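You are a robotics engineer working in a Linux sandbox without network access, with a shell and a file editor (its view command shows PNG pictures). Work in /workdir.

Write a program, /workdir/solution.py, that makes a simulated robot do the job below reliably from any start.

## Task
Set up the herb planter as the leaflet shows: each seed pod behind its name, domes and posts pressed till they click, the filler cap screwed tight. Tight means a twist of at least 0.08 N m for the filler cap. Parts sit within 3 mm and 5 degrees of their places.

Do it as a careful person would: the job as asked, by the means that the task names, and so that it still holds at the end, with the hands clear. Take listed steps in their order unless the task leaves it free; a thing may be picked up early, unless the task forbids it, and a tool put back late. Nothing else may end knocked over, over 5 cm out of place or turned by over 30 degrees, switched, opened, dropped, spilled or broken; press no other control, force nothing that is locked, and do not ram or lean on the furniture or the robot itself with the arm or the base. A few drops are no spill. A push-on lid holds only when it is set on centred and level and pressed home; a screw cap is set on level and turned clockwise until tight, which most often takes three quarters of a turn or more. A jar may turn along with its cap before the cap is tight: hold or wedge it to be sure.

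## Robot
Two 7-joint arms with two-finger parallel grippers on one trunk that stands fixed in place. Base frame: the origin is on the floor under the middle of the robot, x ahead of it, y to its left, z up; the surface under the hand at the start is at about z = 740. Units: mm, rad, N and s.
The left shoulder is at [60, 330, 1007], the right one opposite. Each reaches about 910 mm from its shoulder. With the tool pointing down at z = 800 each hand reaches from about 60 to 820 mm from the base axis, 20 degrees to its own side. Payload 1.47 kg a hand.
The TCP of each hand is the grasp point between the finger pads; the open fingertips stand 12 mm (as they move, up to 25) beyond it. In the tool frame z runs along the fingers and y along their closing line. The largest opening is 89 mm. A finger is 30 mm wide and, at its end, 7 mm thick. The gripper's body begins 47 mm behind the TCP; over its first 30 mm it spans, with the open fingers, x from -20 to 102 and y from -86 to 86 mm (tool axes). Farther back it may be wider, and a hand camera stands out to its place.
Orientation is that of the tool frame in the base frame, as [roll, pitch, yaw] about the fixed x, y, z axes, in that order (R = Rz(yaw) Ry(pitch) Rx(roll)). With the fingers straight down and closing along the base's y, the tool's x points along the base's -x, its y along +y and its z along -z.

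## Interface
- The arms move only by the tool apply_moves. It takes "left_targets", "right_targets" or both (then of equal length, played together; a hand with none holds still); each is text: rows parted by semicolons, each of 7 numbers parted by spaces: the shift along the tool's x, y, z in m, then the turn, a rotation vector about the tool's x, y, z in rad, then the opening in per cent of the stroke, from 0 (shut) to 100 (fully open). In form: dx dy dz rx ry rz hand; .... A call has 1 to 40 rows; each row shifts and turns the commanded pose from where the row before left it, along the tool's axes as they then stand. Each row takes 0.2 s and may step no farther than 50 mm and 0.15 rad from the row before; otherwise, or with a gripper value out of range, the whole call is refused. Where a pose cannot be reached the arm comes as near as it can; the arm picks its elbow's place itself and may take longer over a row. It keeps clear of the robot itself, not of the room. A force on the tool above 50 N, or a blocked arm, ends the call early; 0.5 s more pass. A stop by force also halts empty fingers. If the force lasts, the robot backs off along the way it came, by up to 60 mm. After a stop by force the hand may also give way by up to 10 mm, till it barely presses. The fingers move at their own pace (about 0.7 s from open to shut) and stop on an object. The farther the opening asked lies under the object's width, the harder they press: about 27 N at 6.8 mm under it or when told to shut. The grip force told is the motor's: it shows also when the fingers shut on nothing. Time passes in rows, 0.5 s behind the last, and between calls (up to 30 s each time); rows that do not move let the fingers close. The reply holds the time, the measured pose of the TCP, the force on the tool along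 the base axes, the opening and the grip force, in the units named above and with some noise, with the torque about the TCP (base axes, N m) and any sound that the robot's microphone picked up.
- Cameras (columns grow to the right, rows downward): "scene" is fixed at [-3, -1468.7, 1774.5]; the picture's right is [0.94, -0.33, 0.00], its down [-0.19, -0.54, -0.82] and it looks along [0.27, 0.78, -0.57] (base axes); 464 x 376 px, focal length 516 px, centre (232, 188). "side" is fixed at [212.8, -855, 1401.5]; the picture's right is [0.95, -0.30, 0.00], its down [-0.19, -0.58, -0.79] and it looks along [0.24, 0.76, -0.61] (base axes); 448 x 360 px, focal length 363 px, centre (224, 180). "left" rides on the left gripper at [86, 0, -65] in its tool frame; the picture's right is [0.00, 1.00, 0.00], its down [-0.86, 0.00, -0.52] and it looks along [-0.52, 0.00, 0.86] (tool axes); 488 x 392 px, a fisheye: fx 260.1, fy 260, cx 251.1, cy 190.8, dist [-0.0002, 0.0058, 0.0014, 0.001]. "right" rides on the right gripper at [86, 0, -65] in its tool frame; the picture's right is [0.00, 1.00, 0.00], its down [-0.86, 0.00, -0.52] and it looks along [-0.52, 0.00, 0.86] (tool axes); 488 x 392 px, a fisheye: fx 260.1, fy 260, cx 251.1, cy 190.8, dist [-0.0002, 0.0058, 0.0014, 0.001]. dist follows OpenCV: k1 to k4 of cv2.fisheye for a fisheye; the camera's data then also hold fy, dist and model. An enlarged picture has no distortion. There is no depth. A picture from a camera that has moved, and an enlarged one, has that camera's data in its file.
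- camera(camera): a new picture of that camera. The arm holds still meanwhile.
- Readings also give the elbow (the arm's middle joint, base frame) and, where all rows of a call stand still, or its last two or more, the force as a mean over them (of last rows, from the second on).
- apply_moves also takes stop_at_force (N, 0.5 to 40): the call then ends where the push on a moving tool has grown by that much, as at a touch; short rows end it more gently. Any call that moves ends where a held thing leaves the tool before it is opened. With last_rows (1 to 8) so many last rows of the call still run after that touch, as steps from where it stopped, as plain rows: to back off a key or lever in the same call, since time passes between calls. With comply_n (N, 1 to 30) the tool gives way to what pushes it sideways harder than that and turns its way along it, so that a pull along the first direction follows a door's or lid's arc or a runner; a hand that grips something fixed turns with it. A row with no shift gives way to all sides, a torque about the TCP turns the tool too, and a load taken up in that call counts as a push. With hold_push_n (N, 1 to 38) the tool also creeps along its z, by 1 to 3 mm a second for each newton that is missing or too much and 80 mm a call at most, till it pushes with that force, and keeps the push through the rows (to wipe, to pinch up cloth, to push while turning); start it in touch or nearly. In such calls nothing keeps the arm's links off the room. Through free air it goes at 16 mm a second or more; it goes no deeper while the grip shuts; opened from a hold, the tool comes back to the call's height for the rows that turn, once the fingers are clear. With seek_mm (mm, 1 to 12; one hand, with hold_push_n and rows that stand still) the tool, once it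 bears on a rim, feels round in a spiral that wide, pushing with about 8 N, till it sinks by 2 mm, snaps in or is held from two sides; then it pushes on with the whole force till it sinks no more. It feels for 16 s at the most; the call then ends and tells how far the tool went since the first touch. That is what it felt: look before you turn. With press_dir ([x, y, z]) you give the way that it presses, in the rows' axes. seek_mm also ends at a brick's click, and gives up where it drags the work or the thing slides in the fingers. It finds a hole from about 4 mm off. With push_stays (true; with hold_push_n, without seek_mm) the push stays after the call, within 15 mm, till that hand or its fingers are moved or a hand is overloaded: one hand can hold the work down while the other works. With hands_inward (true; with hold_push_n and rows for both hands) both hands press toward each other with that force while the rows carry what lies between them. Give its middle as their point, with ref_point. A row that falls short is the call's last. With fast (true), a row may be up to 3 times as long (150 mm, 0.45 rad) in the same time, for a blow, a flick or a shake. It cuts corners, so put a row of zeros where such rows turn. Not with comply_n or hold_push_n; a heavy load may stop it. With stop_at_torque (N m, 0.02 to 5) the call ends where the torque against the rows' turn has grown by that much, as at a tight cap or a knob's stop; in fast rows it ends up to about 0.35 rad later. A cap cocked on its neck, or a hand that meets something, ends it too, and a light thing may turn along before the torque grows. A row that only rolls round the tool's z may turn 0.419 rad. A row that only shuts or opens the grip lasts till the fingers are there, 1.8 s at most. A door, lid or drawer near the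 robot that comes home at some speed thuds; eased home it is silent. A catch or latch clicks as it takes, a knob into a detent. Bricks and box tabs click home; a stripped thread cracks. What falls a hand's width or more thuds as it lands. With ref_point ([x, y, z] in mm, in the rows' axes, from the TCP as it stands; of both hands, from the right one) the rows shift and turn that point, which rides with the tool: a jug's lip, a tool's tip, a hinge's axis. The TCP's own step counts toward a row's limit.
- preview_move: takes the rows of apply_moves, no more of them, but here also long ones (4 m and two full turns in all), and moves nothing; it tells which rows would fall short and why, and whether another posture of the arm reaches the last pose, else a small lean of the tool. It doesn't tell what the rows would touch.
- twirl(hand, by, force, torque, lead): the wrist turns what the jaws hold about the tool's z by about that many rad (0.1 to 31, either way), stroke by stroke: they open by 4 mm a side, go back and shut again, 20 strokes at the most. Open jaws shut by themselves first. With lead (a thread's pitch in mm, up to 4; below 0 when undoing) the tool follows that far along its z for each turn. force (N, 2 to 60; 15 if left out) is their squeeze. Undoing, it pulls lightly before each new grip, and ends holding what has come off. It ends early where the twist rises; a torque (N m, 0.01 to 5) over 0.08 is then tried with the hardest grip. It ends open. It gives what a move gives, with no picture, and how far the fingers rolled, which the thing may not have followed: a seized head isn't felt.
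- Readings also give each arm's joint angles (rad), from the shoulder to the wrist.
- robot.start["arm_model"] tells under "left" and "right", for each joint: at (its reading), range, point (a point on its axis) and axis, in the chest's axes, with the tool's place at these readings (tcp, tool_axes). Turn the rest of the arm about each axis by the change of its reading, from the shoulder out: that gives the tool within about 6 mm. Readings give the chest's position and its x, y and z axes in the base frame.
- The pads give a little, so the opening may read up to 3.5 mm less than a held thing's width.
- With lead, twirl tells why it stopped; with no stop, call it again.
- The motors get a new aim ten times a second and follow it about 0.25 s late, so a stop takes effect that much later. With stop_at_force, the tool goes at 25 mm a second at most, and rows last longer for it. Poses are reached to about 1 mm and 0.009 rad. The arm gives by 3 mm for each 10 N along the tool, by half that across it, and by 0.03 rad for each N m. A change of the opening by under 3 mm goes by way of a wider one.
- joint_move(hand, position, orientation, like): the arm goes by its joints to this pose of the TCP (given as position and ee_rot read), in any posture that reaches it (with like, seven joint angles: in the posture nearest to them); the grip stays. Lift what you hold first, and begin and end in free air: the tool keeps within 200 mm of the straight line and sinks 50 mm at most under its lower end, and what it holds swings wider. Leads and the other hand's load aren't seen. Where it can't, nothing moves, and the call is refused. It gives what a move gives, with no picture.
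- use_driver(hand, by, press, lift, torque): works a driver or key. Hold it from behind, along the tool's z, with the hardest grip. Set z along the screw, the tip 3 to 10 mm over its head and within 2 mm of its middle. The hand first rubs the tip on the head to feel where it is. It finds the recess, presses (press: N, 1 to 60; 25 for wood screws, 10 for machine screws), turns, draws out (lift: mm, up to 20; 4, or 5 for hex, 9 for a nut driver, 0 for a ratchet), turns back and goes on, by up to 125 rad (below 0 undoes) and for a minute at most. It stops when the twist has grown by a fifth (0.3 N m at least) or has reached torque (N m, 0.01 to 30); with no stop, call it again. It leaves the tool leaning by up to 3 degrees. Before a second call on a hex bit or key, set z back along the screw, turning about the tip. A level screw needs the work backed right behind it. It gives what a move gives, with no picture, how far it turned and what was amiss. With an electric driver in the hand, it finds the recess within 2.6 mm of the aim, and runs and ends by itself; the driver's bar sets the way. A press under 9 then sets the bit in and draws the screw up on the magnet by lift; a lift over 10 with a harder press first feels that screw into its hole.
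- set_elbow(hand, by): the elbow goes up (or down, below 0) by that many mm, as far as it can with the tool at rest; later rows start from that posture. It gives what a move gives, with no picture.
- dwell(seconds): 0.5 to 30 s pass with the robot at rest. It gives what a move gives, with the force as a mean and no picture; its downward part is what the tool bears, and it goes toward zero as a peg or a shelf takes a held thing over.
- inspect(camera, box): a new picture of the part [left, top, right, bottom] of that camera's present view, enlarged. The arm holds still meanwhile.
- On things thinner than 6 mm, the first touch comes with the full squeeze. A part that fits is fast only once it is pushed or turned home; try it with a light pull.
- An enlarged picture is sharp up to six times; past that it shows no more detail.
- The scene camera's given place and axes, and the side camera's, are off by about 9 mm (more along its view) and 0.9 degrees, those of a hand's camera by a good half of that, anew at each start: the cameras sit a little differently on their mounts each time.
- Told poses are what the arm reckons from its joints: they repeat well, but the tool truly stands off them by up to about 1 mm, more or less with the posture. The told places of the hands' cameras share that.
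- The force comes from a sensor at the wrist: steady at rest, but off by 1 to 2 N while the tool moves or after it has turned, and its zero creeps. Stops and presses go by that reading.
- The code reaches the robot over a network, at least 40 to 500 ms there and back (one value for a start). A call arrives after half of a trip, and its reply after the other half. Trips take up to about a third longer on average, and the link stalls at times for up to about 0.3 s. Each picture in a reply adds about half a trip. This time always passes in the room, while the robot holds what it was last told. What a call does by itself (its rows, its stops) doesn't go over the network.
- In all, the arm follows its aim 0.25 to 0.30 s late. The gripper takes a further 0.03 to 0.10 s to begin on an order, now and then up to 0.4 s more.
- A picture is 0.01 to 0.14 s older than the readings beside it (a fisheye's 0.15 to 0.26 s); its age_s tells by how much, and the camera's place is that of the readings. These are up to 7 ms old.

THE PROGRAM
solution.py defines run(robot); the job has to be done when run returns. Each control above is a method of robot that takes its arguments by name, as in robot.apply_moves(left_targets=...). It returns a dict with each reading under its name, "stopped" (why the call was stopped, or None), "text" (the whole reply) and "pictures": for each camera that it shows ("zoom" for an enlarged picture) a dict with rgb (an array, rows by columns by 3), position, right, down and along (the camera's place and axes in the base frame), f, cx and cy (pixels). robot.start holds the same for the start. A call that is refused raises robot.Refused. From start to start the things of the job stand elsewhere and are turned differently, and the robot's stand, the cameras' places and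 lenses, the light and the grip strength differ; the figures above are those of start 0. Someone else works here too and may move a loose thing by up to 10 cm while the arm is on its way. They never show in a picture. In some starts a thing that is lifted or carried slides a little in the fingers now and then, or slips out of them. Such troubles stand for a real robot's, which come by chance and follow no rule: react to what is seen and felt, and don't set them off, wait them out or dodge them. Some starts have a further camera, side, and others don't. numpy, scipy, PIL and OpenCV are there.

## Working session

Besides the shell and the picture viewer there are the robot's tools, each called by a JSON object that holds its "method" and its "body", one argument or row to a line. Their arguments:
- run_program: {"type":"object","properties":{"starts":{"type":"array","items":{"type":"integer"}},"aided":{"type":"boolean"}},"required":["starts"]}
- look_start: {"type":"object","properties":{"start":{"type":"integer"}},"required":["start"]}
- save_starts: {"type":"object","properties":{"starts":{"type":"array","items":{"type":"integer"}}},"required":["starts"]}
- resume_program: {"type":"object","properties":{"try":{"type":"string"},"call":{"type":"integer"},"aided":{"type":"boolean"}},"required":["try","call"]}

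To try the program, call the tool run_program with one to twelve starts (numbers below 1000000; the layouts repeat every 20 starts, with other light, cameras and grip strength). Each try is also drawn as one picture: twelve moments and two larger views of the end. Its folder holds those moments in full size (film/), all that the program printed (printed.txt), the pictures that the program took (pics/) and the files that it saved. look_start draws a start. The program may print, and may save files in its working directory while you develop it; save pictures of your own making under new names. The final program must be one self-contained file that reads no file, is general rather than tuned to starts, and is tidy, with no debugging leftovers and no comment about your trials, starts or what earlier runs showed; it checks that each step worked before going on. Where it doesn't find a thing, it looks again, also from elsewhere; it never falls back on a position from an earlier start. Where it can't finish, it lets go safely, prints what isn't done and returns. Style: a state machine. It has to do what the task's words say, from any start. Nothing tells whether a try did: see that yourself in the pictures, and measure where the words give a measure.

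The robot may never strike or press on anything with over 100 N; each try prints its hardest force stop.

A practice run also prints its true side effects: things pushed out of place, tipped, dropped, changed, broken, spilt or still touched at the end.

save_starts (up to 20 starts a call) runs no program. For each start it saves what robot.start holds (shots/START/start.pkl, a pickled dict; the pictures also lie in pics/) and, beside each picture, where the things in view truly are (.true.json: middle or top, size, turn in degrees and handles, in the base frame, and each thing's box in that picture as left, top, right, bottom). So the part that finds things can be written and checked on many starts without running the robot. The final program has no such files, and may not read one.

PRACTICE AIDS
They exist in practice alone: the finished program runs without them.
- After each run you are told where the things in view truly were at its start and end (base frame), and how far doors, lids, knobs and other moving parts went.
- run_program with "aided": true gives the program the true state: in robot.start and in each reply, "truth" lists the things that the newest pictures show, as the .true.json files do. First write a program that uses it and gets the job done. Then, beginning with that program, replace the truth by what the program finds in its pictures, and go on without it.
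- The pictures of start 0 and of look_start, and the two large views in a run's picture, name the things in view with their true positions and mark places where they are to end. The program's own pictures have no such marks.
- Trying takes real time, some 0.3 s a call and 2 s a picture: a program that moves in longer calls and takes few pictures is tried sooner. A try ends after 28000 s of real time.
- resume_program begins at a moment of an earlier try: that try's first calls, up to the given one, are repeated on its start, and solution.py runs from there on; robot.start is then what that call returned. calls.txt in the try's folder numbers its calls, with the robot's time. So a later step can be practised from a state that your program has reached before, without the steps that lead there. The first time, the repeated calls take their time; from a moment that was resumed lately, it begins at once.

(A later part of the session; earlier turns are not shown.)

View /workdir/dev/v.png

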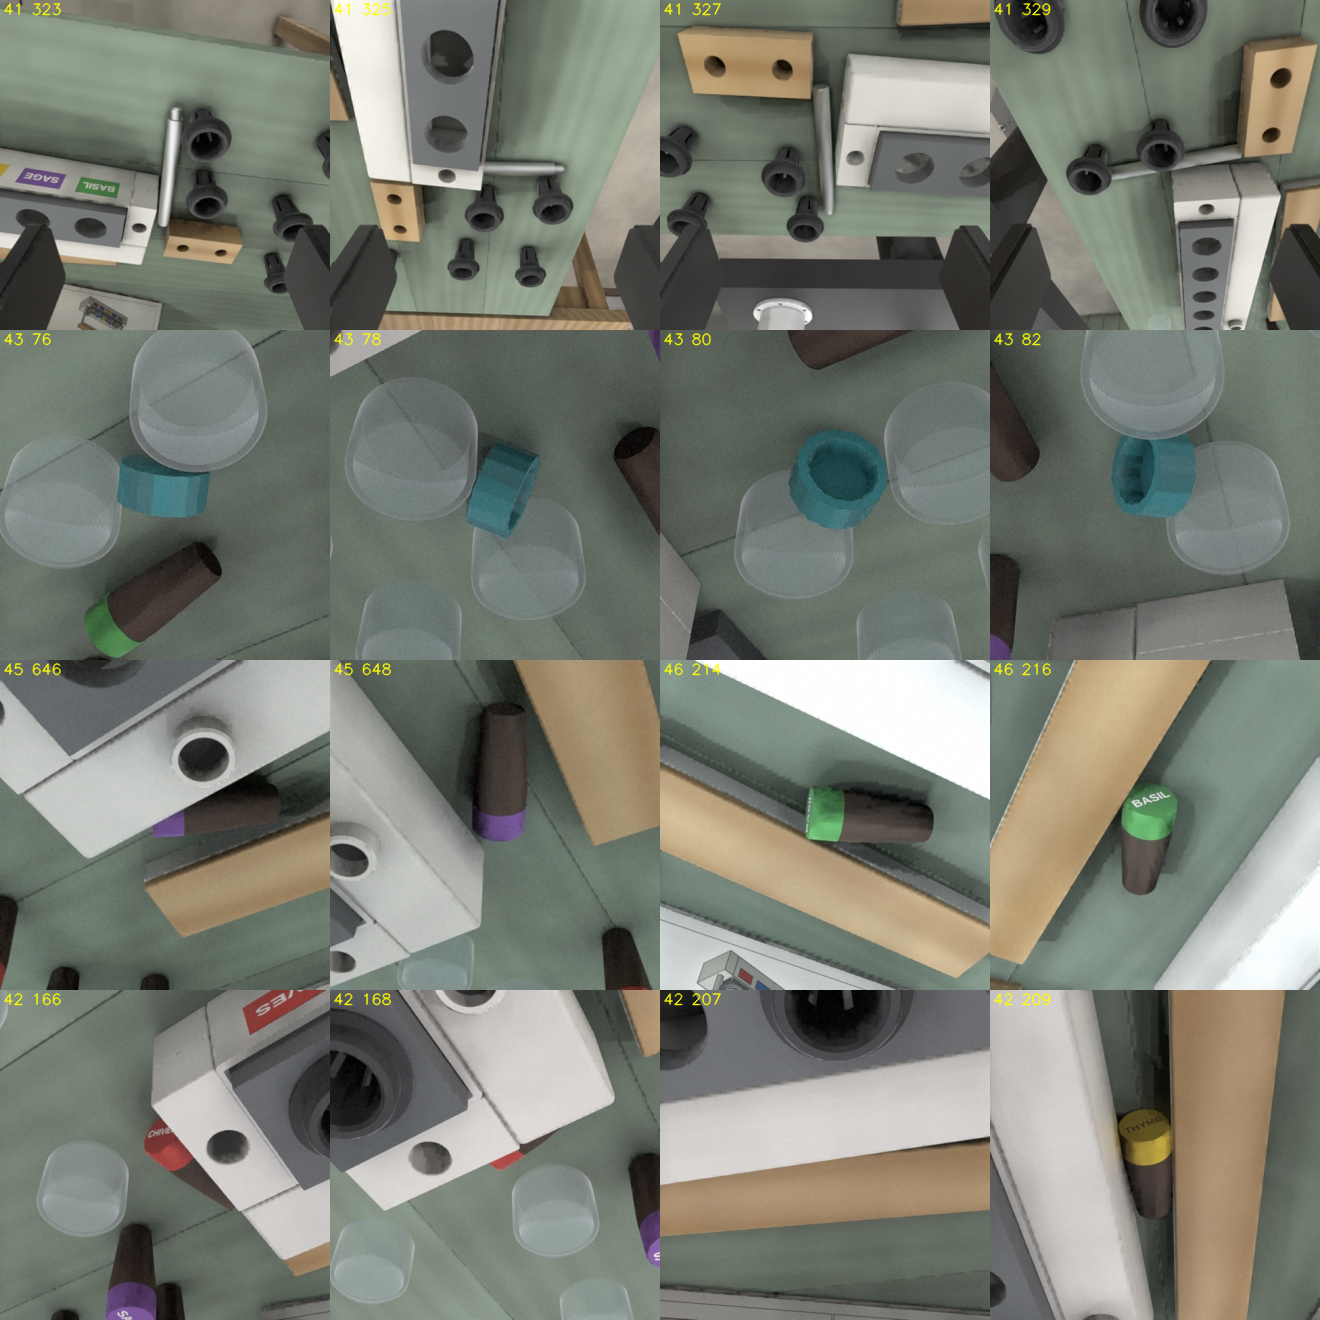

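```bash
cd /workdir; ls; ls dev dev/src; wc -l dev/src/*.py; cat dev/mk.sh; cat dev/mki.sh; tail -3 dev/a.log dev/b.log; ps aux | grep python | head
```

```text
__pycache__
dev
pics
runs
shots
solution.py
start0
dev:
a.log
allfits.py
b.log
base.py
cal007.pkl
cal007b.pkl
calls.py
cl.py
col.py
dR.pkl
dk.py
ds.py
e.py
ed1.py
f.py
fw.py
geo0.py
grip.py
h1.pkl
h1.py
h2.py
hook.py
ik.py
ik2.py
inject.py
j.py
jj.py
main.py
mk.sh
mki.sh
off.py
prof2.py
q.py
r1.py
r2.py
r3.py
r4.py
replay.py
s1.py
s2.py
s3.py
sc0.py
scenes.pkl
sh.py
sheet.py
sheet_left0.png
sheet_left1.png
sheet_right0.png
sheet_right1.png
sheet_scene0.png
sheet_scene1.png
show.py
src
src_old1
src_old2
src_old3
src_old4
st.py
sw.py
t1.py
t10.py
t11.py
t12.py
t13.py
t14.py
t2.py
t3.py
t4.py
t5.py
t6.py
t7.py
t8.py
t9.py
tankfit.py
tankfit2.py
tankfit3.py
tools.py
tr.py
v.png
v2.png
w0.py
w1.py
w2.py
w3.py
w4.py
w5.py
watch.pkl
x_tank.pkl

dev/src:
a_shapes.py
b_vision.py
c_arm.py
d_scene.py
e_plan.py
f_job.py
  297 dev/src/a_shapes.py
  428 dev/src/b_vision.py
  309 dev/src/c_arm.py
  197 dev/src/d_scene.py
  274 dev/src/e_plan.py
  464 dev/src/f_job.py
 1969 total
cd /workdir/dev; cat src/*.py hook.py > ../solution.py
if [ -n "$1" ]; then echo "RESUME = ('$1', $2)" >> ../solution.py; else echo "RESUME = None" >> ../solution.py; fi
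python -m py_compile ../solution.py
# mki.sh DROPS [run call]
cd /workdir/dev; (cat src/*.py; echo "DROPS = $1"; cat inject.py hook.py) > ../solution.py
if [ -n "$2" ]; then echo "RESUME = ('$2', $3)" >> ../solution.py; else echo "RESUME = None" >> ../solution.py; fi
python -m py_compile ../solution.py
agent     7471  0.0  0.0   4320  2648 ?        S    17:18   0:00 grep pythontail: option used in invalid context -- 3
```

```bash
cd /workdir; cat dev/src/a_shapes.py
```

```text
"""Sets up the herb planter in the leaflet's order: filler cap, deck, net pots, seed pods, domes, posts, lamp bar.

The hand cameras are calibrated on the tank and on the fingers. Parts are found by their colour and measured by
fitting their outlines. A state machine takes each part through find, pick, carry, seat and check.
Units are mm, rad and N; poses are 4 x 4 matrices.
"""
import itertools
import math
from contextlib import suppress
from dataclasses import dataclass, field
from functools import cache, cached_property

import cv2
import numpy as np
from scipy.ndimage import gaussian_filter, map_coordinates
from scipy.optimize import least_squares, linear_sum_assignment
from scipy.spatial import ConvexHull
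from scipy.spatial.transform import Rotation

X, Y, Z = np.eye(3)
HANDS = ("right", "left")


class Trouble(Exception):
    """A step did not go as it should."""


# ---------------------------------------------------------------- poses

def frame(position=(0, 0, 0), turn=(0, 0, 0)):
    pose = np.eye(4)
    pose[:3, :3] = Rotation.from_rotvec(turn).as_matrix()
    pose[:3, 3] = position
    return pose


def inverse(pose):
    return np.linalg.inv(pose)


def place(pose, points):
    return np.asarray(points, float) @ pose[:3, :3].T + pose[:3, 3]


def shifted(pose, shift):
    return frame(shift) @ pose


def turned(pose, turn, pivot):
    return frame(pivot, turn) @ frame(-pivot) @ pose


def unit(vectors):
    return vectors / (np.linalg.norm(vectors, axis=-1, keepdims=True) + 1e-12)


def wrap(angle):
    return (angle + math.pi) % math.tau - math.pi


def heading(pose):
    return math.atan2(pose[1, 0], pose[0, 0])


def tilt(pose):
    return math.acos(np.clip(pose[2, 2], -1, 1))


def turn_between(first, second):
    """The rotation vector, in the first pose's axes, that leads to the second."""
    return Rotation.from_matrix(first[:3, :3].T @ second[:3, :3]).as_rotvec()


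# ---------------------------------------------------------------- shapes

# A colour is its red, green and blue relative to the table's, then the least and most light that falls on it.
COLOURS = {
    "white": (2.16, 1.93, 2.14, 0.72, 1.2),
    "paper": (1.80, 1.60, 1.78, 0.55, 1.3),
    "slate": (0.87, 0.82, 0.95, 0.55, 1.25),
    "black": (0.37, 0.34, 0.39, 0.1, 1.45),
    "peat": (0.42, 0.33, 0.35, 0.2, 1.4),
    "finger": (0.42, 0.38, 0.42, 0.1, 1.3),
    "wood": (1.58, 1.20, 1.02, 0.5, 1.25),
    "metal": (1.10, 1.00, 1.10, 0.6, 2.4),
    "clear": (1.65, 1.66, 1.90, 0.9, 1.1),
    "teal": (0.66, 1.25, 1.48, 0.5, 1.25),
    "basil": (0.90, 1.37, 0.90, 0.55, 1.25),
    "sage": (1.15, 0.74, 1.49, 0.55, 1.25),
    "thyme": (1.95, 1.50, 0.62, 0.55, 1.25),
    "mint": (0.70, 1.03, 1.80, 0.55, 1.25),
    "chives": (1.80, 0.64, 0.68, 0.55, 1.25),
}
HERBS = ("basil", "sage", "thyme", "mint", "chives")


class Piece:
    """A convex solid of one colour."""

    def __init__(self, points, colour):
        hull = ConvexHull(points)
        self.colour = colour
        self.points = hull.points[hull.vertices]
        self.middle = self.points.mean(0)
        self.radius = np.linalg.norm(self.points - self.middle, axis=1).max()
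        self.planes = np.unique(hull.equations.round(6), axis=0)
        face, corner = np.nonzero(hull.neighbors > np.arange(len(hull.neighbors))[:, None])
        self.sides = hull.equations[np.stack([face, hull.neighbors[face, corner]])]
        self.ends = hull.points[[hull.simplices[face, (corner + k) % 3] for k in (1, 2)]]

    def outline(self, eye, grain):
        """Points of the silhouette, about an angle `grain` apart, with their tangents and outward directions."""
        facing = self.sides[..., :3] @ eye + self.sides[..., 3] > 0
        first, second = self.ends[:, facing[0] != facing[1]]
        span = np.linalg.norm(unit(first - eye) - unit(second - eye), axis=1)
        marks = np.concatenate([[0], np.cumsum(span)])
        along = np.arange(grain / 2, marks[-1], grain)
        edge = np.searchsorted(marks, along) - 1
        share = ((along - marks[edge]) / span[edge])[:, None]
        points = first[edge] + share * (second - first)[edge]
        tangents = unit(second - first)[edge]
        outward = unit(np.cross(tangents, points - eye))
        return points, tangents, outward * np.sign(((points - self.middle) * outward).sum(1))[:, None]

    def entry(self, eye, points):
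        """Where the ray to each point enters the solid, as a share of the way to it; infinite where it misses."""
        rays = points - eye
        result = np.full(len(points), np.inf)
        toward = self.middle - eye
        near = toward @ toward - (rays @ toward) ** 2 / (rays * rays).sum(1) < self.radius ** 2
        if not near.any():
            return result
        slope = rays[near] @ self.planes[:, :3].T + 1e-12
        share = -(self.planes[:, :3] @ eye + self.planes[:, 3]) / slope
        enter = np.where(slope < 0, share, -np.inf).max(1)
        leave = np.where(slope > 0, share, np.inf).min(1)
        result[near] = np.where((enter < leave) & (leave > 0), enter, np.inf)
        return result


def block(xs, ys, zs, colour, bevel=0.0):
    corners = np.array(list(itertools.product(xs, ys, zs)), float)
    inward = -bevel * np.sign(corners - corners.mean(0))
    return Piece(np.vstack([corners + inward * (1 - axis) for axis in np.eye(3)]), colour)


def ring(radius, middle, count=40):
    angles = np.arange(count) * math.tau / count
    return np.stack([np.cos(angles), np.sin(angles), 0 * angles], 1) * radius + middle


def lathe(profile, colour, at=(0, 0)):
    """A round solid from (height, radius) pairs."""
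    return Piece(np.vstack([ring(radius, (*at, height)) for height, radius in profile]), colour)


@dataclass(eq=False)
class Shape:
    """Solids, and holes (radius, middle) in their level faces. The origin is the middle of the underside."""
    pieces: list
    holes: list = field(default_factory=list)
    outlined: bool = True

    def __post_init__(self):
        self.points = np.vstack([piece.points for piece in self.pieces])
        self.low, self.high = self.points.min(0), self.points.max(0)
        self.height = self.high[2]
        self.middle, self.radius = (self.low + self.high) / 2, np.linalg.norm(self.high - self.low) / 2
        self.round = abs(self.high[0] - self.high[1]) < 1

    @cached_property
    def surface(self):
        """Points spread over the surface, to measure distances from."""
        spacing = 4.0 if (self.high - self.low).max() < 100 else 7.0
        found = []
        for piece in self.pieces:
            for a, b, c in piece.points[ConvexHull(piece.points).simplices]:
                shares = np.linspace(0, 1, 2 + int(max(np.linalg.norm([b - a, c - a, c - b], axis=1)) / spacing))
                u, v = (share.reshape(-1, 1) for share in np.meshgrid(shares, shares))
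                found.append((a + u * (b - a) + v * (c - a))[(u + v <= 1).ravel()])
        points = np.vstack(found)
        points = points[np.argsort(-points[:, 2], kind="stable")]
        return points[np.unique(np.floor(points / spacing), axis=0, return_index=True)[1]]

    def edges(self, eye, grain):
        """The edges seen from `eye`: points, tangents, outward directions and the colours just inside."""
        found = []
        for piece in self.pieces if self.outlined else ():
            points, tangents, outward = piece.outline(eye, grain)
            seen = np.ones(len(points), bool)
            for other in self.pieces:
                if other is not piece:
                    limit = np.inf if other.colour == piece.colour else 1
                    seen &= other.entry(eye, points + 0.6 * outward) >= limit
            found.append((points[seen], tangents[seen], outward[seen], [piece.colour] * seen.sum()))
        for radius, middle in self.holes:
            count = int(math.tau * radius / (grain * np.linalg.norm(eye - middle))) + 8
            points = ring(radius, middle, count)
            outward = unit(middle - points)
            seen = ((outward * unit(eye - points)).sum(1) < 0.2) & ((eye[2] > middle[2]) == (middle[2] > 0))
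            found.append((points[seen], np.cross(Z, outward)[seen], outward[seen],
                          [self.pieces[0].colour] * seen.sum()))
        return [np.concatenate([part[k] for part in found]) for k in range(4)]


# The tank's x runs from its name tags to its back, its y to the left.
TANK_TOP = 60.0
TROUGH_X = -20.66
NECK = (34.3, -115.0)
NECK_TOP = 70.9
POST_YS = (-172.0, 172.0)
SLOT_YS = (120.0, 60.0, 0.0, -60.0, -120.0)
TAG_HEIGHT = 40.0
STAND_YS = (-28.0, 28.0)
POST_SEAT, POST_SHOULDER = 32.0, 164.0

TANK = Shape([block((-55, 14), (-186, 186), (0, TANK_TOP), "white", 0.2),
              block((13, 55), (-186, 186), (0, TANK_TOP), "white", 0.9),
              lathe([(TANK_TOP - 1, 12.2), (NECK_TOP - 1, 12.2), (NECK_TOP, 11.2)], "white", NECK)],
             [(8.4, (TROUGH_X, y, TANK_TOP)) for y in POST_YS] + [(8.55, (*NECK, NECK_TOP))])
DECK = Shape([block((-29, 29), (-154, 154), (0, 16), "slate")], [(17.3, (0, y, 16)) for y in SLOT_YS])
BAR = Shape([block((-24, 24), (-186, 186), (13, 20), "wood", 1.0), block((-24, 24), (-186, 186), (0, 13), "metal")])
STAND = Shape([block((-23.4, 23.4), (-51.6, 51.6), (0, 33.3), "wood", 0.3)])
TANK_MOUTHS = Shape(TANK.pieces, TANK.holes, outlined=False)
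POST = Shape([lathe([(0, 6.5), (2, 8), (POST_SHOULDER, 8)], "metal"),
              lathe([(POST_SHOULDER, 5.6), (175.5, 5.6), (178, 4.0)], "metal")])
SEATED_POSTS = Shape([Piece(piece.points + (TROUGH_X, y, POST_SEAT), "metal") for y in POST_YS for piece in POST.pieces])
CAP = Shape([lathe([(0, 16.8), (15, 16.8)], "teal")], [(13.0, (0, 0, 0))])
POT = Shape([lathe([(0, 11.8), (4, 12.9), (42.4, 16.5)], "black"), lathe([(42.4, 23.3), (45.2, 23.3)], "black"),
             lathe([(45.2, 19.5), (52.3, 19.5), (54, 18)], "black")])
PODS = {herb: Shape([lathe([(47, 13.35), (62, 13.35), (63, 12.4)], herb),
                     lathe([(0, 8.6), (2, 9.7), (42, 13.2), (47, 13.2)], "peat")]) for herb in HERBS}
DOME = Shape([lathe([(0, 23.3), (26.3, 23.3), (29.2, 21), (31, 15)], "clear")])
LEAFLET = Shape([Piece([(x + dx, y, z) for x, z in ((0, 1), (146, 266)) for dx in (0, 2) for y in (-210, 210)], "paper")])


@dataclass(eq=False)
class Thing:
    name: str
    shape: Shape
    pose: np.ndarray

    @property
    def position(self):
        return self.pose[:3, 3]

    @property
    def middle(self):
        return place(self.pose, self.shape.middle)

    @property
    def corners(self):
        return place(self.pose, self.shape.points)


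def surface_points(things):
    return np.vstack([np.zeros((0, 3)), *(place(thing.pose, thing.shape.surface) for thing in things)])


def fingertip(width):
    """How far the fingertips stand beyond the TCP: they swing on links."""
    return math.sqrt(55 ** 2 - (width / 2 - 8.5) ** 2) - 29.75


def gripper_boxes(width):
    """The hand as boxes (x, y and z ranges) in the tool frame."""
    half, tip = width / 2, fingertip(width)
    knuckle = 52 + 0.77 * half
    boxes = [((-26, 26), (-52, 52), (-85, -47)), ((-57, 40), (-52, 52), (-150, -83)),
             ((72, 108), (-16, 16), (-95, -54)), ((35, 80), (-8, 8), (-128, -88))]
    for side in (-1, 1):
        boxes += [((-16, 16), (side * half, side * (half + 7.5)), (tip - 16, tip)),
                  ((-16, 16), (side * half, side * (half + 12.5)), (tip - 42, tip - 16)),
                  ((-19, 19), (side * (half - 3), side * (half + 24)), (tip - 58, tip - 38)),
                  ((-10, 10), (side * 45, side * knuckle), (-90, tip - 58))]
    return boxes


@cache
def gripper_shape(width):
    return Shape([block(*box, "finger") for box in gripper_boxes(width)])


def finger_edges(width):
    """Points on the fingers' straight edges as the hand's camera sees them, in the form of Shape.edges."""
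    half, tip = width / 2, fingertip(width)
    found = []
    for side in (-1, 1):
        for first, second, outward in (((-14.3, half, tip - 7), (-14.3, half, tip - 34), -X),
                                       ((-10, half, tip - 1.4), (10, half, tip - 1.4), Z),
                                       ((16, half + 7, tip - 4), (16, half + 7, tip - 13), Y),
                                       ((16, half + 8.1, tip - 19), (16, half + 8.1, tip - 34), Y)):
            points = np.linspace(first, second, 14) * (1, side, 1)
            found.append((points, np.tile(unit(points[-1] - points[0]), (14, 1)),
                          np.tile(outward * (1, side, 1), (14, 1)), ["finger"] * 14))
    return [np.concatenate([part[k] for part in found]) for k in range(4)]
```

```bash
cd /workdir; cat dev/src/e_plan.py
```

```text
# ---------------------------------------------------------------- jobs and grips

@dataclass(frozen=True)
class Kind:
    """How a kind of part is held and seated. Heights count from the part's underside."""
    width: float        # between the fingers
    tips: float         # height of the fingertips
    hold: float         # height of the middle of the grip
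    seat: float         # height of the underside above the table, once it is seated
    entry: float        # how far it sinks into or over what takes it
    low_width: float    # the same for a second grip, which leaves the first one free for the other hand
    low_holds: tuple
    sinks: bool = False     # the fingertips must stay above what takes it, and it drops the last of the way
    clicks: bool = False
    leans: tuple = (0.0, 0.15, -0.15, 0.3, -0.3, 0.45)

    @property
    def fastens(self):
        return self.clicks or self is CAP_KIND


CAP_KIND = Kind(33.6, 3.5, 10.0, 60.5, 10.5, 33.6, (-3.0,), leans=(0.0,))
DECK_KIND = Kind(58.0, 7.5, 12.5, 54.0, 6.0, 58.0, (-1.0,), leans=(0.0,))
POT_KIND = Kind(46.6, 35.0, 43.5, 27.6, 42.4, 30.0, (13.0,), sinks=True)
POD_KIND = Kind(26.7, 49.0, 56.0, 30.5, 51.0, 25.0, (20.0,), sinks=True)
DOME_KIND = Kind(46.6, 8.0, 18.0, 73.0, 8.5, 46.6, (12.0,), clicks=True)
POST_KIND = Kind(16.0, 132.0, 148.0, POST_SEAT, 28.0, 16.0, (80.0, 45.0, 12.0, 150.0), clicks=True)
BAR_KIND = Kind(48.0, 4.0, 13.0, 196.0, 14.0, 48.0, (1.0,))

SPARE = 14.0        # how much wider than a part the fingers open
TIGHT = 1.0         # the least room that they need beside other things
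HOVER = 68.0        # a lift that takes the fingers or a part over the loose parts
TURNS = np.radians(np.arange(0, 360, 15))


@dataclass(eq=False)
class Job:
    """A part and its spot: in the axes of the part of the job `base`, or else of the tank."""
    name: str
    kind: Kind
    spot: tuple
    base: "Job" = None
    part: Thing = None
    fastened: bool = False


def list_jobs(herbs):
    deck = Job("deck", DECK_KIND, (TROUGH_X, 0))
    pots = [Job("net pot", POT_KIND, (0, y), deck) for y in SLOT_YS]
    pods = [Job(herb + " pod", POD_KIND, (0, 0), pot) for herb, pot in zip(herbs, pots)]
    domes = [Job("dome", DOME_KIND, (0, 0), pot) for pot in pots]
    posts = [Job("post", POST_KIND, (TROUGH_X, y)) for y in POST_YS]
    return [Job("filler cap", CAP_KIND, NECK), deck, *pots, *pods, *domes, *posts, Job("lamp bar", BAR_KIND, (TROUGH_X, 0))]


@dataclass
class Plan:
    """A way to take a part. Grips are poses of a hand in the part's axes.

    The part goes straight to its seat; or through the other hand, which takes it by `next_grip`; or first `aside`;
    or the shut fingers only `drag` it into the open.
    """
    merit: float
    job: Job
    arm: Arm
    part: Thing
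    grip: np.ndarray
    width: float
    next_grip: np.ndarray = None
    aside: bool = False
    drag: np.ndarray = None


def grip_pose(kind, yaw, lean):
    tips = kind.tips + (0 if kind.sinks else 16 * abs(math.sin(lean)))
    return hand_pose((0, 0, kind.hold), yaw, lean) @ frame(Z * ((kind.hold - tips) / math.cos(lean) - fingertip(kind.width)))


def grip_yaws(part):
    return TURNS if part.shape.round else TURNS[[6, 18]]


def lowest_tip(pose, width):
    return place(pose, [(x, y * (width / 2 + 7.5), fingertip(width)) for x in (-16, 16) for y in (-1, 1)])[:, 2].min()


def drop_height(kind, grip):
    """The last of a part's way down, which is left to its weight because the fingers have no room."""
    return max(kind.entry + 2 - lowest_tip(grip, kind.width), 0) if kind.sinks else 0.0


def elbow_room(arm, pose, width, points):
    """How much wider than a part the fingers best open, and the room that they then have."""
    for spare in (SPARE, 10.0, 6.0):
        room = arm.clearance(pose, width + spare, points)
        if room > 3:
            break
    return spare, room


def comfort(arm, pose, width, points, least=-np.inf):
    """How well a hand can work at a pose and rise from it; not at all with less room than `least`."""
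    raised = shifted(pose, Z * HOVER)
    if not (arm.reaches(pose) and arm.reaches(raised)):
        return -np.inf
    spare, room = elbow_room(arm, pose, width, points)
    if room < least:
        return -np.inf
    span, roll, _ = arm.posture(raised)
    return (min(room, 12) - 8 * max(3 - room, 0) - 2 * (SPARE - spare)
            - 0.1 * max(span - 590, 0) - 0.5 * roll ** 2 - 10 * (math.pi - tilt(pose)))


class Planner:
    """Works out which hand takes a part, and how."""

    def __init__(self, scene, arms):
        self.scene, self.arms = scene, arms

    def base(self, job):
        return job.base.part if job.base else self.scene.tank

    def seat(self, job, turn=0.0):
        tank = self.scene.tank
        x, y, _ = place(self.base(job).pose, (*job.spot, 0))
        return frame((x, y, tank.position[2] + job.kind.seat), Z * (heading(tank.pose) + turn))

    def is_seated(self, job, part):
        corners = place(inverse(self.seat(job)), part.corners)
        off = np.abs([corners.min(0) - part.shape.low, corners.max(0) - part.shape.high])
        return tilt(part.pose) < 0.09 and off.max() < 3.5

    def level(self, job, part):
        """A seated part's pose, rid of any error in its height and tilt."""
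        return frame((*part.middle[:2], self.seat(job)[2, 3]), Z * (heading(self.scene.tank.pose)
                     + wrap(2 * (heading(part.pose) - heading(self.scene.tank.pose))) / 2 * (not part.shape.round)))

    def under(self, jobs, part):
        """The job on whose seat a part already stands, if there is one."""
        for job in jobs:
            off = part.position - self.seat(job)[:3, 3]
            if job.name == part.name and tilt(part.pose) < 0.1 and np.hypot(*off[:2]) < 3 and off[2] < job.kind.entry - 1:
                return job
        return None

    def seatings(self, job, part, arm, grip):
        """The turns at the seat that a hand may choose for a part held by a grip, and their merits."""
        kind = job.kind
        near = surface_points(thing for thing in self.scene.things(part) if kind not in (CAP_KIND, DECK_KIND)
                              and not (kind.sinks and thing is self.base(job)))
        turns = TURNS - hand_yaw(grip) if part.shape.round else np.array([0, math.pi])
        poses = [shifted(self.seat(job, turn), Z * drop_height(kind, grip)) @ grip for turn in turns]
        across = 3 * np.abs(np.sin(turns + hand_yaw(grip))) * (kind is not CAP_KIND)
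        return turns, across + [comfort(arm, pose, kind.width, near) for pose in poses]

    def direct(self, job, part, arm):
        """Plans that take a more or less upright part straight to its seat."""
        kind, near = job.kind, surface_points(self.scene.things(part))
        for lean, rise in [*((lean, 0) for lean in kind.leans), (0, 4)] if tilt(part.pose) < 0.9 else ():
            grips = [shifted(grip_pose(kind, yaw, lean), Z * rise) for yaw in grip_yaws(part)]
            merits = [comfort(arm, part.pose @ grip, kind.width, near, TIGHT) - 60 * abs((part.pose @ grip)[2, 1]) - 3 * rise
                      if lowest_tip(part.pose @ grip, kind.width) > self.scene.table + 1 else -np.inf for grip in grips]
            if max(merits) > -np.inf:
                giving = self.seatings(job, part, arm, grips[0])[1].max()
                yield from (Plan(merit + giving, job, arm, part, grip, kind.width) for merit, grip in zip(merits, grips))
                if max(merits) + giving > 18 - 20 * abs(lean):
                    return

    def from_above(self, part, arm, width, holds, turns, offsets=(0,)):
        """Grips of a part that lies any way, the best first. The fingers shut on a point at one of the heights `holds`."""
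        near, found = surface_points(self.scene.things(part)), []
        for hold, turn, lean, offset in itertools.product(holds, turns, TURNS, offsets):
            grip = frame(Z * hold, turn) @ frame(turn=Y * lean) @ frame((offset, 0, 9 - fingertip(width)))
            pose = part.pose @ grip
            if pose[2, 2] > -0.8 or abs(pose[2, 1]) > 0.3:
                continue
            least = max(self.scene.table + 2.5 - lowest_tip(pose, width), 0) / -pose[2, 2]
            for back in (back for back in (least, least + 4) if back < 5.5):
                merit = comfort(arm, pose @ frame(-Z * back), width, near, TIGHT)
                if merit > -np.inf and box_distance(place(frame(Z * back) @ inverse(grip), part.shape.surface),
                                                    gripper_boxes(min(width + SPARE, STROKE))) > 2:
                    merit -= 30 * abs(pose[2, 1]) + 0.5 * abs(offset) + 3 * holds.index(hold)
                    found.append((merit, grip @ frame(-Z * back)))
                    break
        return sorted(found, key=lambda way: -way[0])

    def indirect(self, job, part, arm):
        """Plans that hand a part over to the other hand, or that first move it to a better spot."""
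        kind, taker, yaws = job.kind, next(other for other in self.arms if other is not arm), grip_yaws(part)
        giving = self.seatings(job, part, taker, grip_pose(kind, yaws[0], 0))[1].max()
        for merit, grip in self.from_above(part, arm, kind.low_width, kind.low_holds, yaws[:, None] * Z)[:12]:
            yield Plan(merit - 50, job, arm, part, grip, kind.low_width, aside=True)
            if giving > -np.inf and (next_grip := self.next_grip(kind, part, arm, taker, grip)) is not None:
                yield Plan(merit + min(giving, 0) - 15, job, arm, part, grip, kind.low_width, next_grip)
        height = part.shape.height
        if part.shape.round and height < STROKE - SPARE:
            for merit, grip in self.from_above(part, arm, height, (height / 2,), TURNS[[6, 18], None] * X, (0, -8, 8)):
                yield Plan(merit - 55, job, arm, part, grip, height, aside=True)

    def way_out(self, job, part):
        """The shortest drag to a spot where a part can be taken. A part that would roll goes along its axis."""
        scene, pose, points = self.scene, part.pose, surface_points([part])
        core = points[points[:, 2] > points[:, 2].min() + 5]
        tightest = min(scene.gaps(core, part).min(), 0) - 2
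        if part.shape.round and abs(pose[2, 2]) < 0.7:
            ways = [side * unit(pose[:3, 2] * (1, 1, 0)) for side in (1, -1)]
        else:
            ways = list(ring(1, 0, 8) @ scene.tank.pose[:3, :3].T)
        best, longer = None, 0
        for length in range(10, 260, 10):
            ways = [way for way in ways if scene.gaps(core + length * way, part).min() > tightest
                    and overhang(scene.edges, points + length * way).max() < max(overhang(scene.edges, points).max(), -5)]
            if best is not None:
                return best + 10 * unit(best) * any(way @ unit(best) > 0.99 for way in ways)
            for way in ways if length in (20, 40, 70, 100, 140, 190, 240) else ():
                part.pose = shifted(pose, length * way)
                merit = max((plan.merit for plan in self.takings(job, part)), default=-np.inf)
                part.pose = pose
                if merit > (-np.inf if best is None else longer):
                    best, longer = length * way, merit
        return None

    def drags(self, job, part):
        """Plans that press the shut fingers on a hemmed-in part and drag it into the open."""
        if (drag := self.way_out(job, part)) is None:
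            return
        near, points = surface_points(self.scene.things(part)), surface_points([part])
        top = points[np.linalg.norm((points - part.middle)[:, :2], axis=1) < 19, 2].max()
        for arm, yaw, offset in itertools.product(self.arms, TURNS, (0, -8, 8)):
            pose = hand_pose((*part.middle[:2], top), yaw) @ frame((offset, 0, -fingertip(0)))
            merit = min(comfort(arm, shifted(pose, share * drag), -6, near, TIGHT) for share in (0, 0.5, 1))
            yield Plan(merit - 0.5 * abs(offset) - 60, job, arm, part, inverse(part.pose) @ pose, 0.0, drag=drag)

    @staticmethod
    def offered(arm, grip, height=1020.0):
        """The pose of a part that a hand holds out level toward the other hand."""
        poses = [hand_pose((440, 0, height), arm.sign * lean, lean) @ inverse(grip) for lean in (math.pi / 2, -math.pi / 2)]
        return poses[1] if poses[1][2, 2] > poses[0][2, 2] + 0.3 else poses[0]

    def next_grip(self, kind, part, giver, taker, grip):
        """The grip by which the taker can best take a part from the giver, if there is one."""
        hand = place(grip, gripper_shape(round(kind.low_width) + 10).surface)
        hand = np.vstack([hand, place(grip, gripper_shape(round(kind.low_width)).surface)])
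        offered, rated = self.offered(giver, grip), []
        for yaw, rise in itertools.product(grip_yaws(part), (0, 5)):
            next_grip = shifted(grip_pose(kind, yaw, 0), Z * rise)
            pose = offered @ next_grip
            if taker.reaches(pose) and pose[2, 2] < 0.3 and taker.sign * pose[1, 2] < 0.35:
                gap = box_distance(place(inverse(next_grip), hand), gripper_boxes(kind.width) + gripper_boxes(kind.width + SPARE))
                if gap > 2.5:
                    rated.append((min(gap, 8) - rise - taker.posture(pose)[1] ** 2, next_grip))
        return max(rated, key=lambda way: way[0])[1] if rated else None

    def takings(self, job, part):
        found = [plan for arm in self.arms for plan in self.direct(job, part, arm) if plan.merit > -np.inf]
        if max((plan.merit for plan in found), default=-np.inf) < -15:
            found += [plan for arm in self.arms for plan in self.indirect(job, part, arm)]
        return found

    def free_pose(self, plan, views):
        """A pose on the bare table, near the planter, in which a held part may be put down as it lay."""
        arm, part, near = plan.arm, plan.part, surface_points(self.scene.things())
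        wanted = (420, 0.3 * self.seat(plan.job)[1, 3], 0)
        for room in (35, 15):
            spots = sorted(self.scene.free_spots(views, room + 20), key=lambda spot: np.linalg.norm(spot - wanted))
            for spot, turn in itertools.product(spots[::3], TURNS[::2]):
                pose = turned(part.pose, Z * turn, part.middle)
                pose = shifted(pose, spot - (*part.middle[:2], part.corners[:, 2].min()))
                hand = pose @ inverse(arm.load.pose)
                if (comfort(arm, hand, plan.width, near[:0]) > 3 and arm.clearance(hand, plan.width + SPARE, near, arm.load) > room):
                    return pose
        raise Trouble("there is no room to put it down")
```

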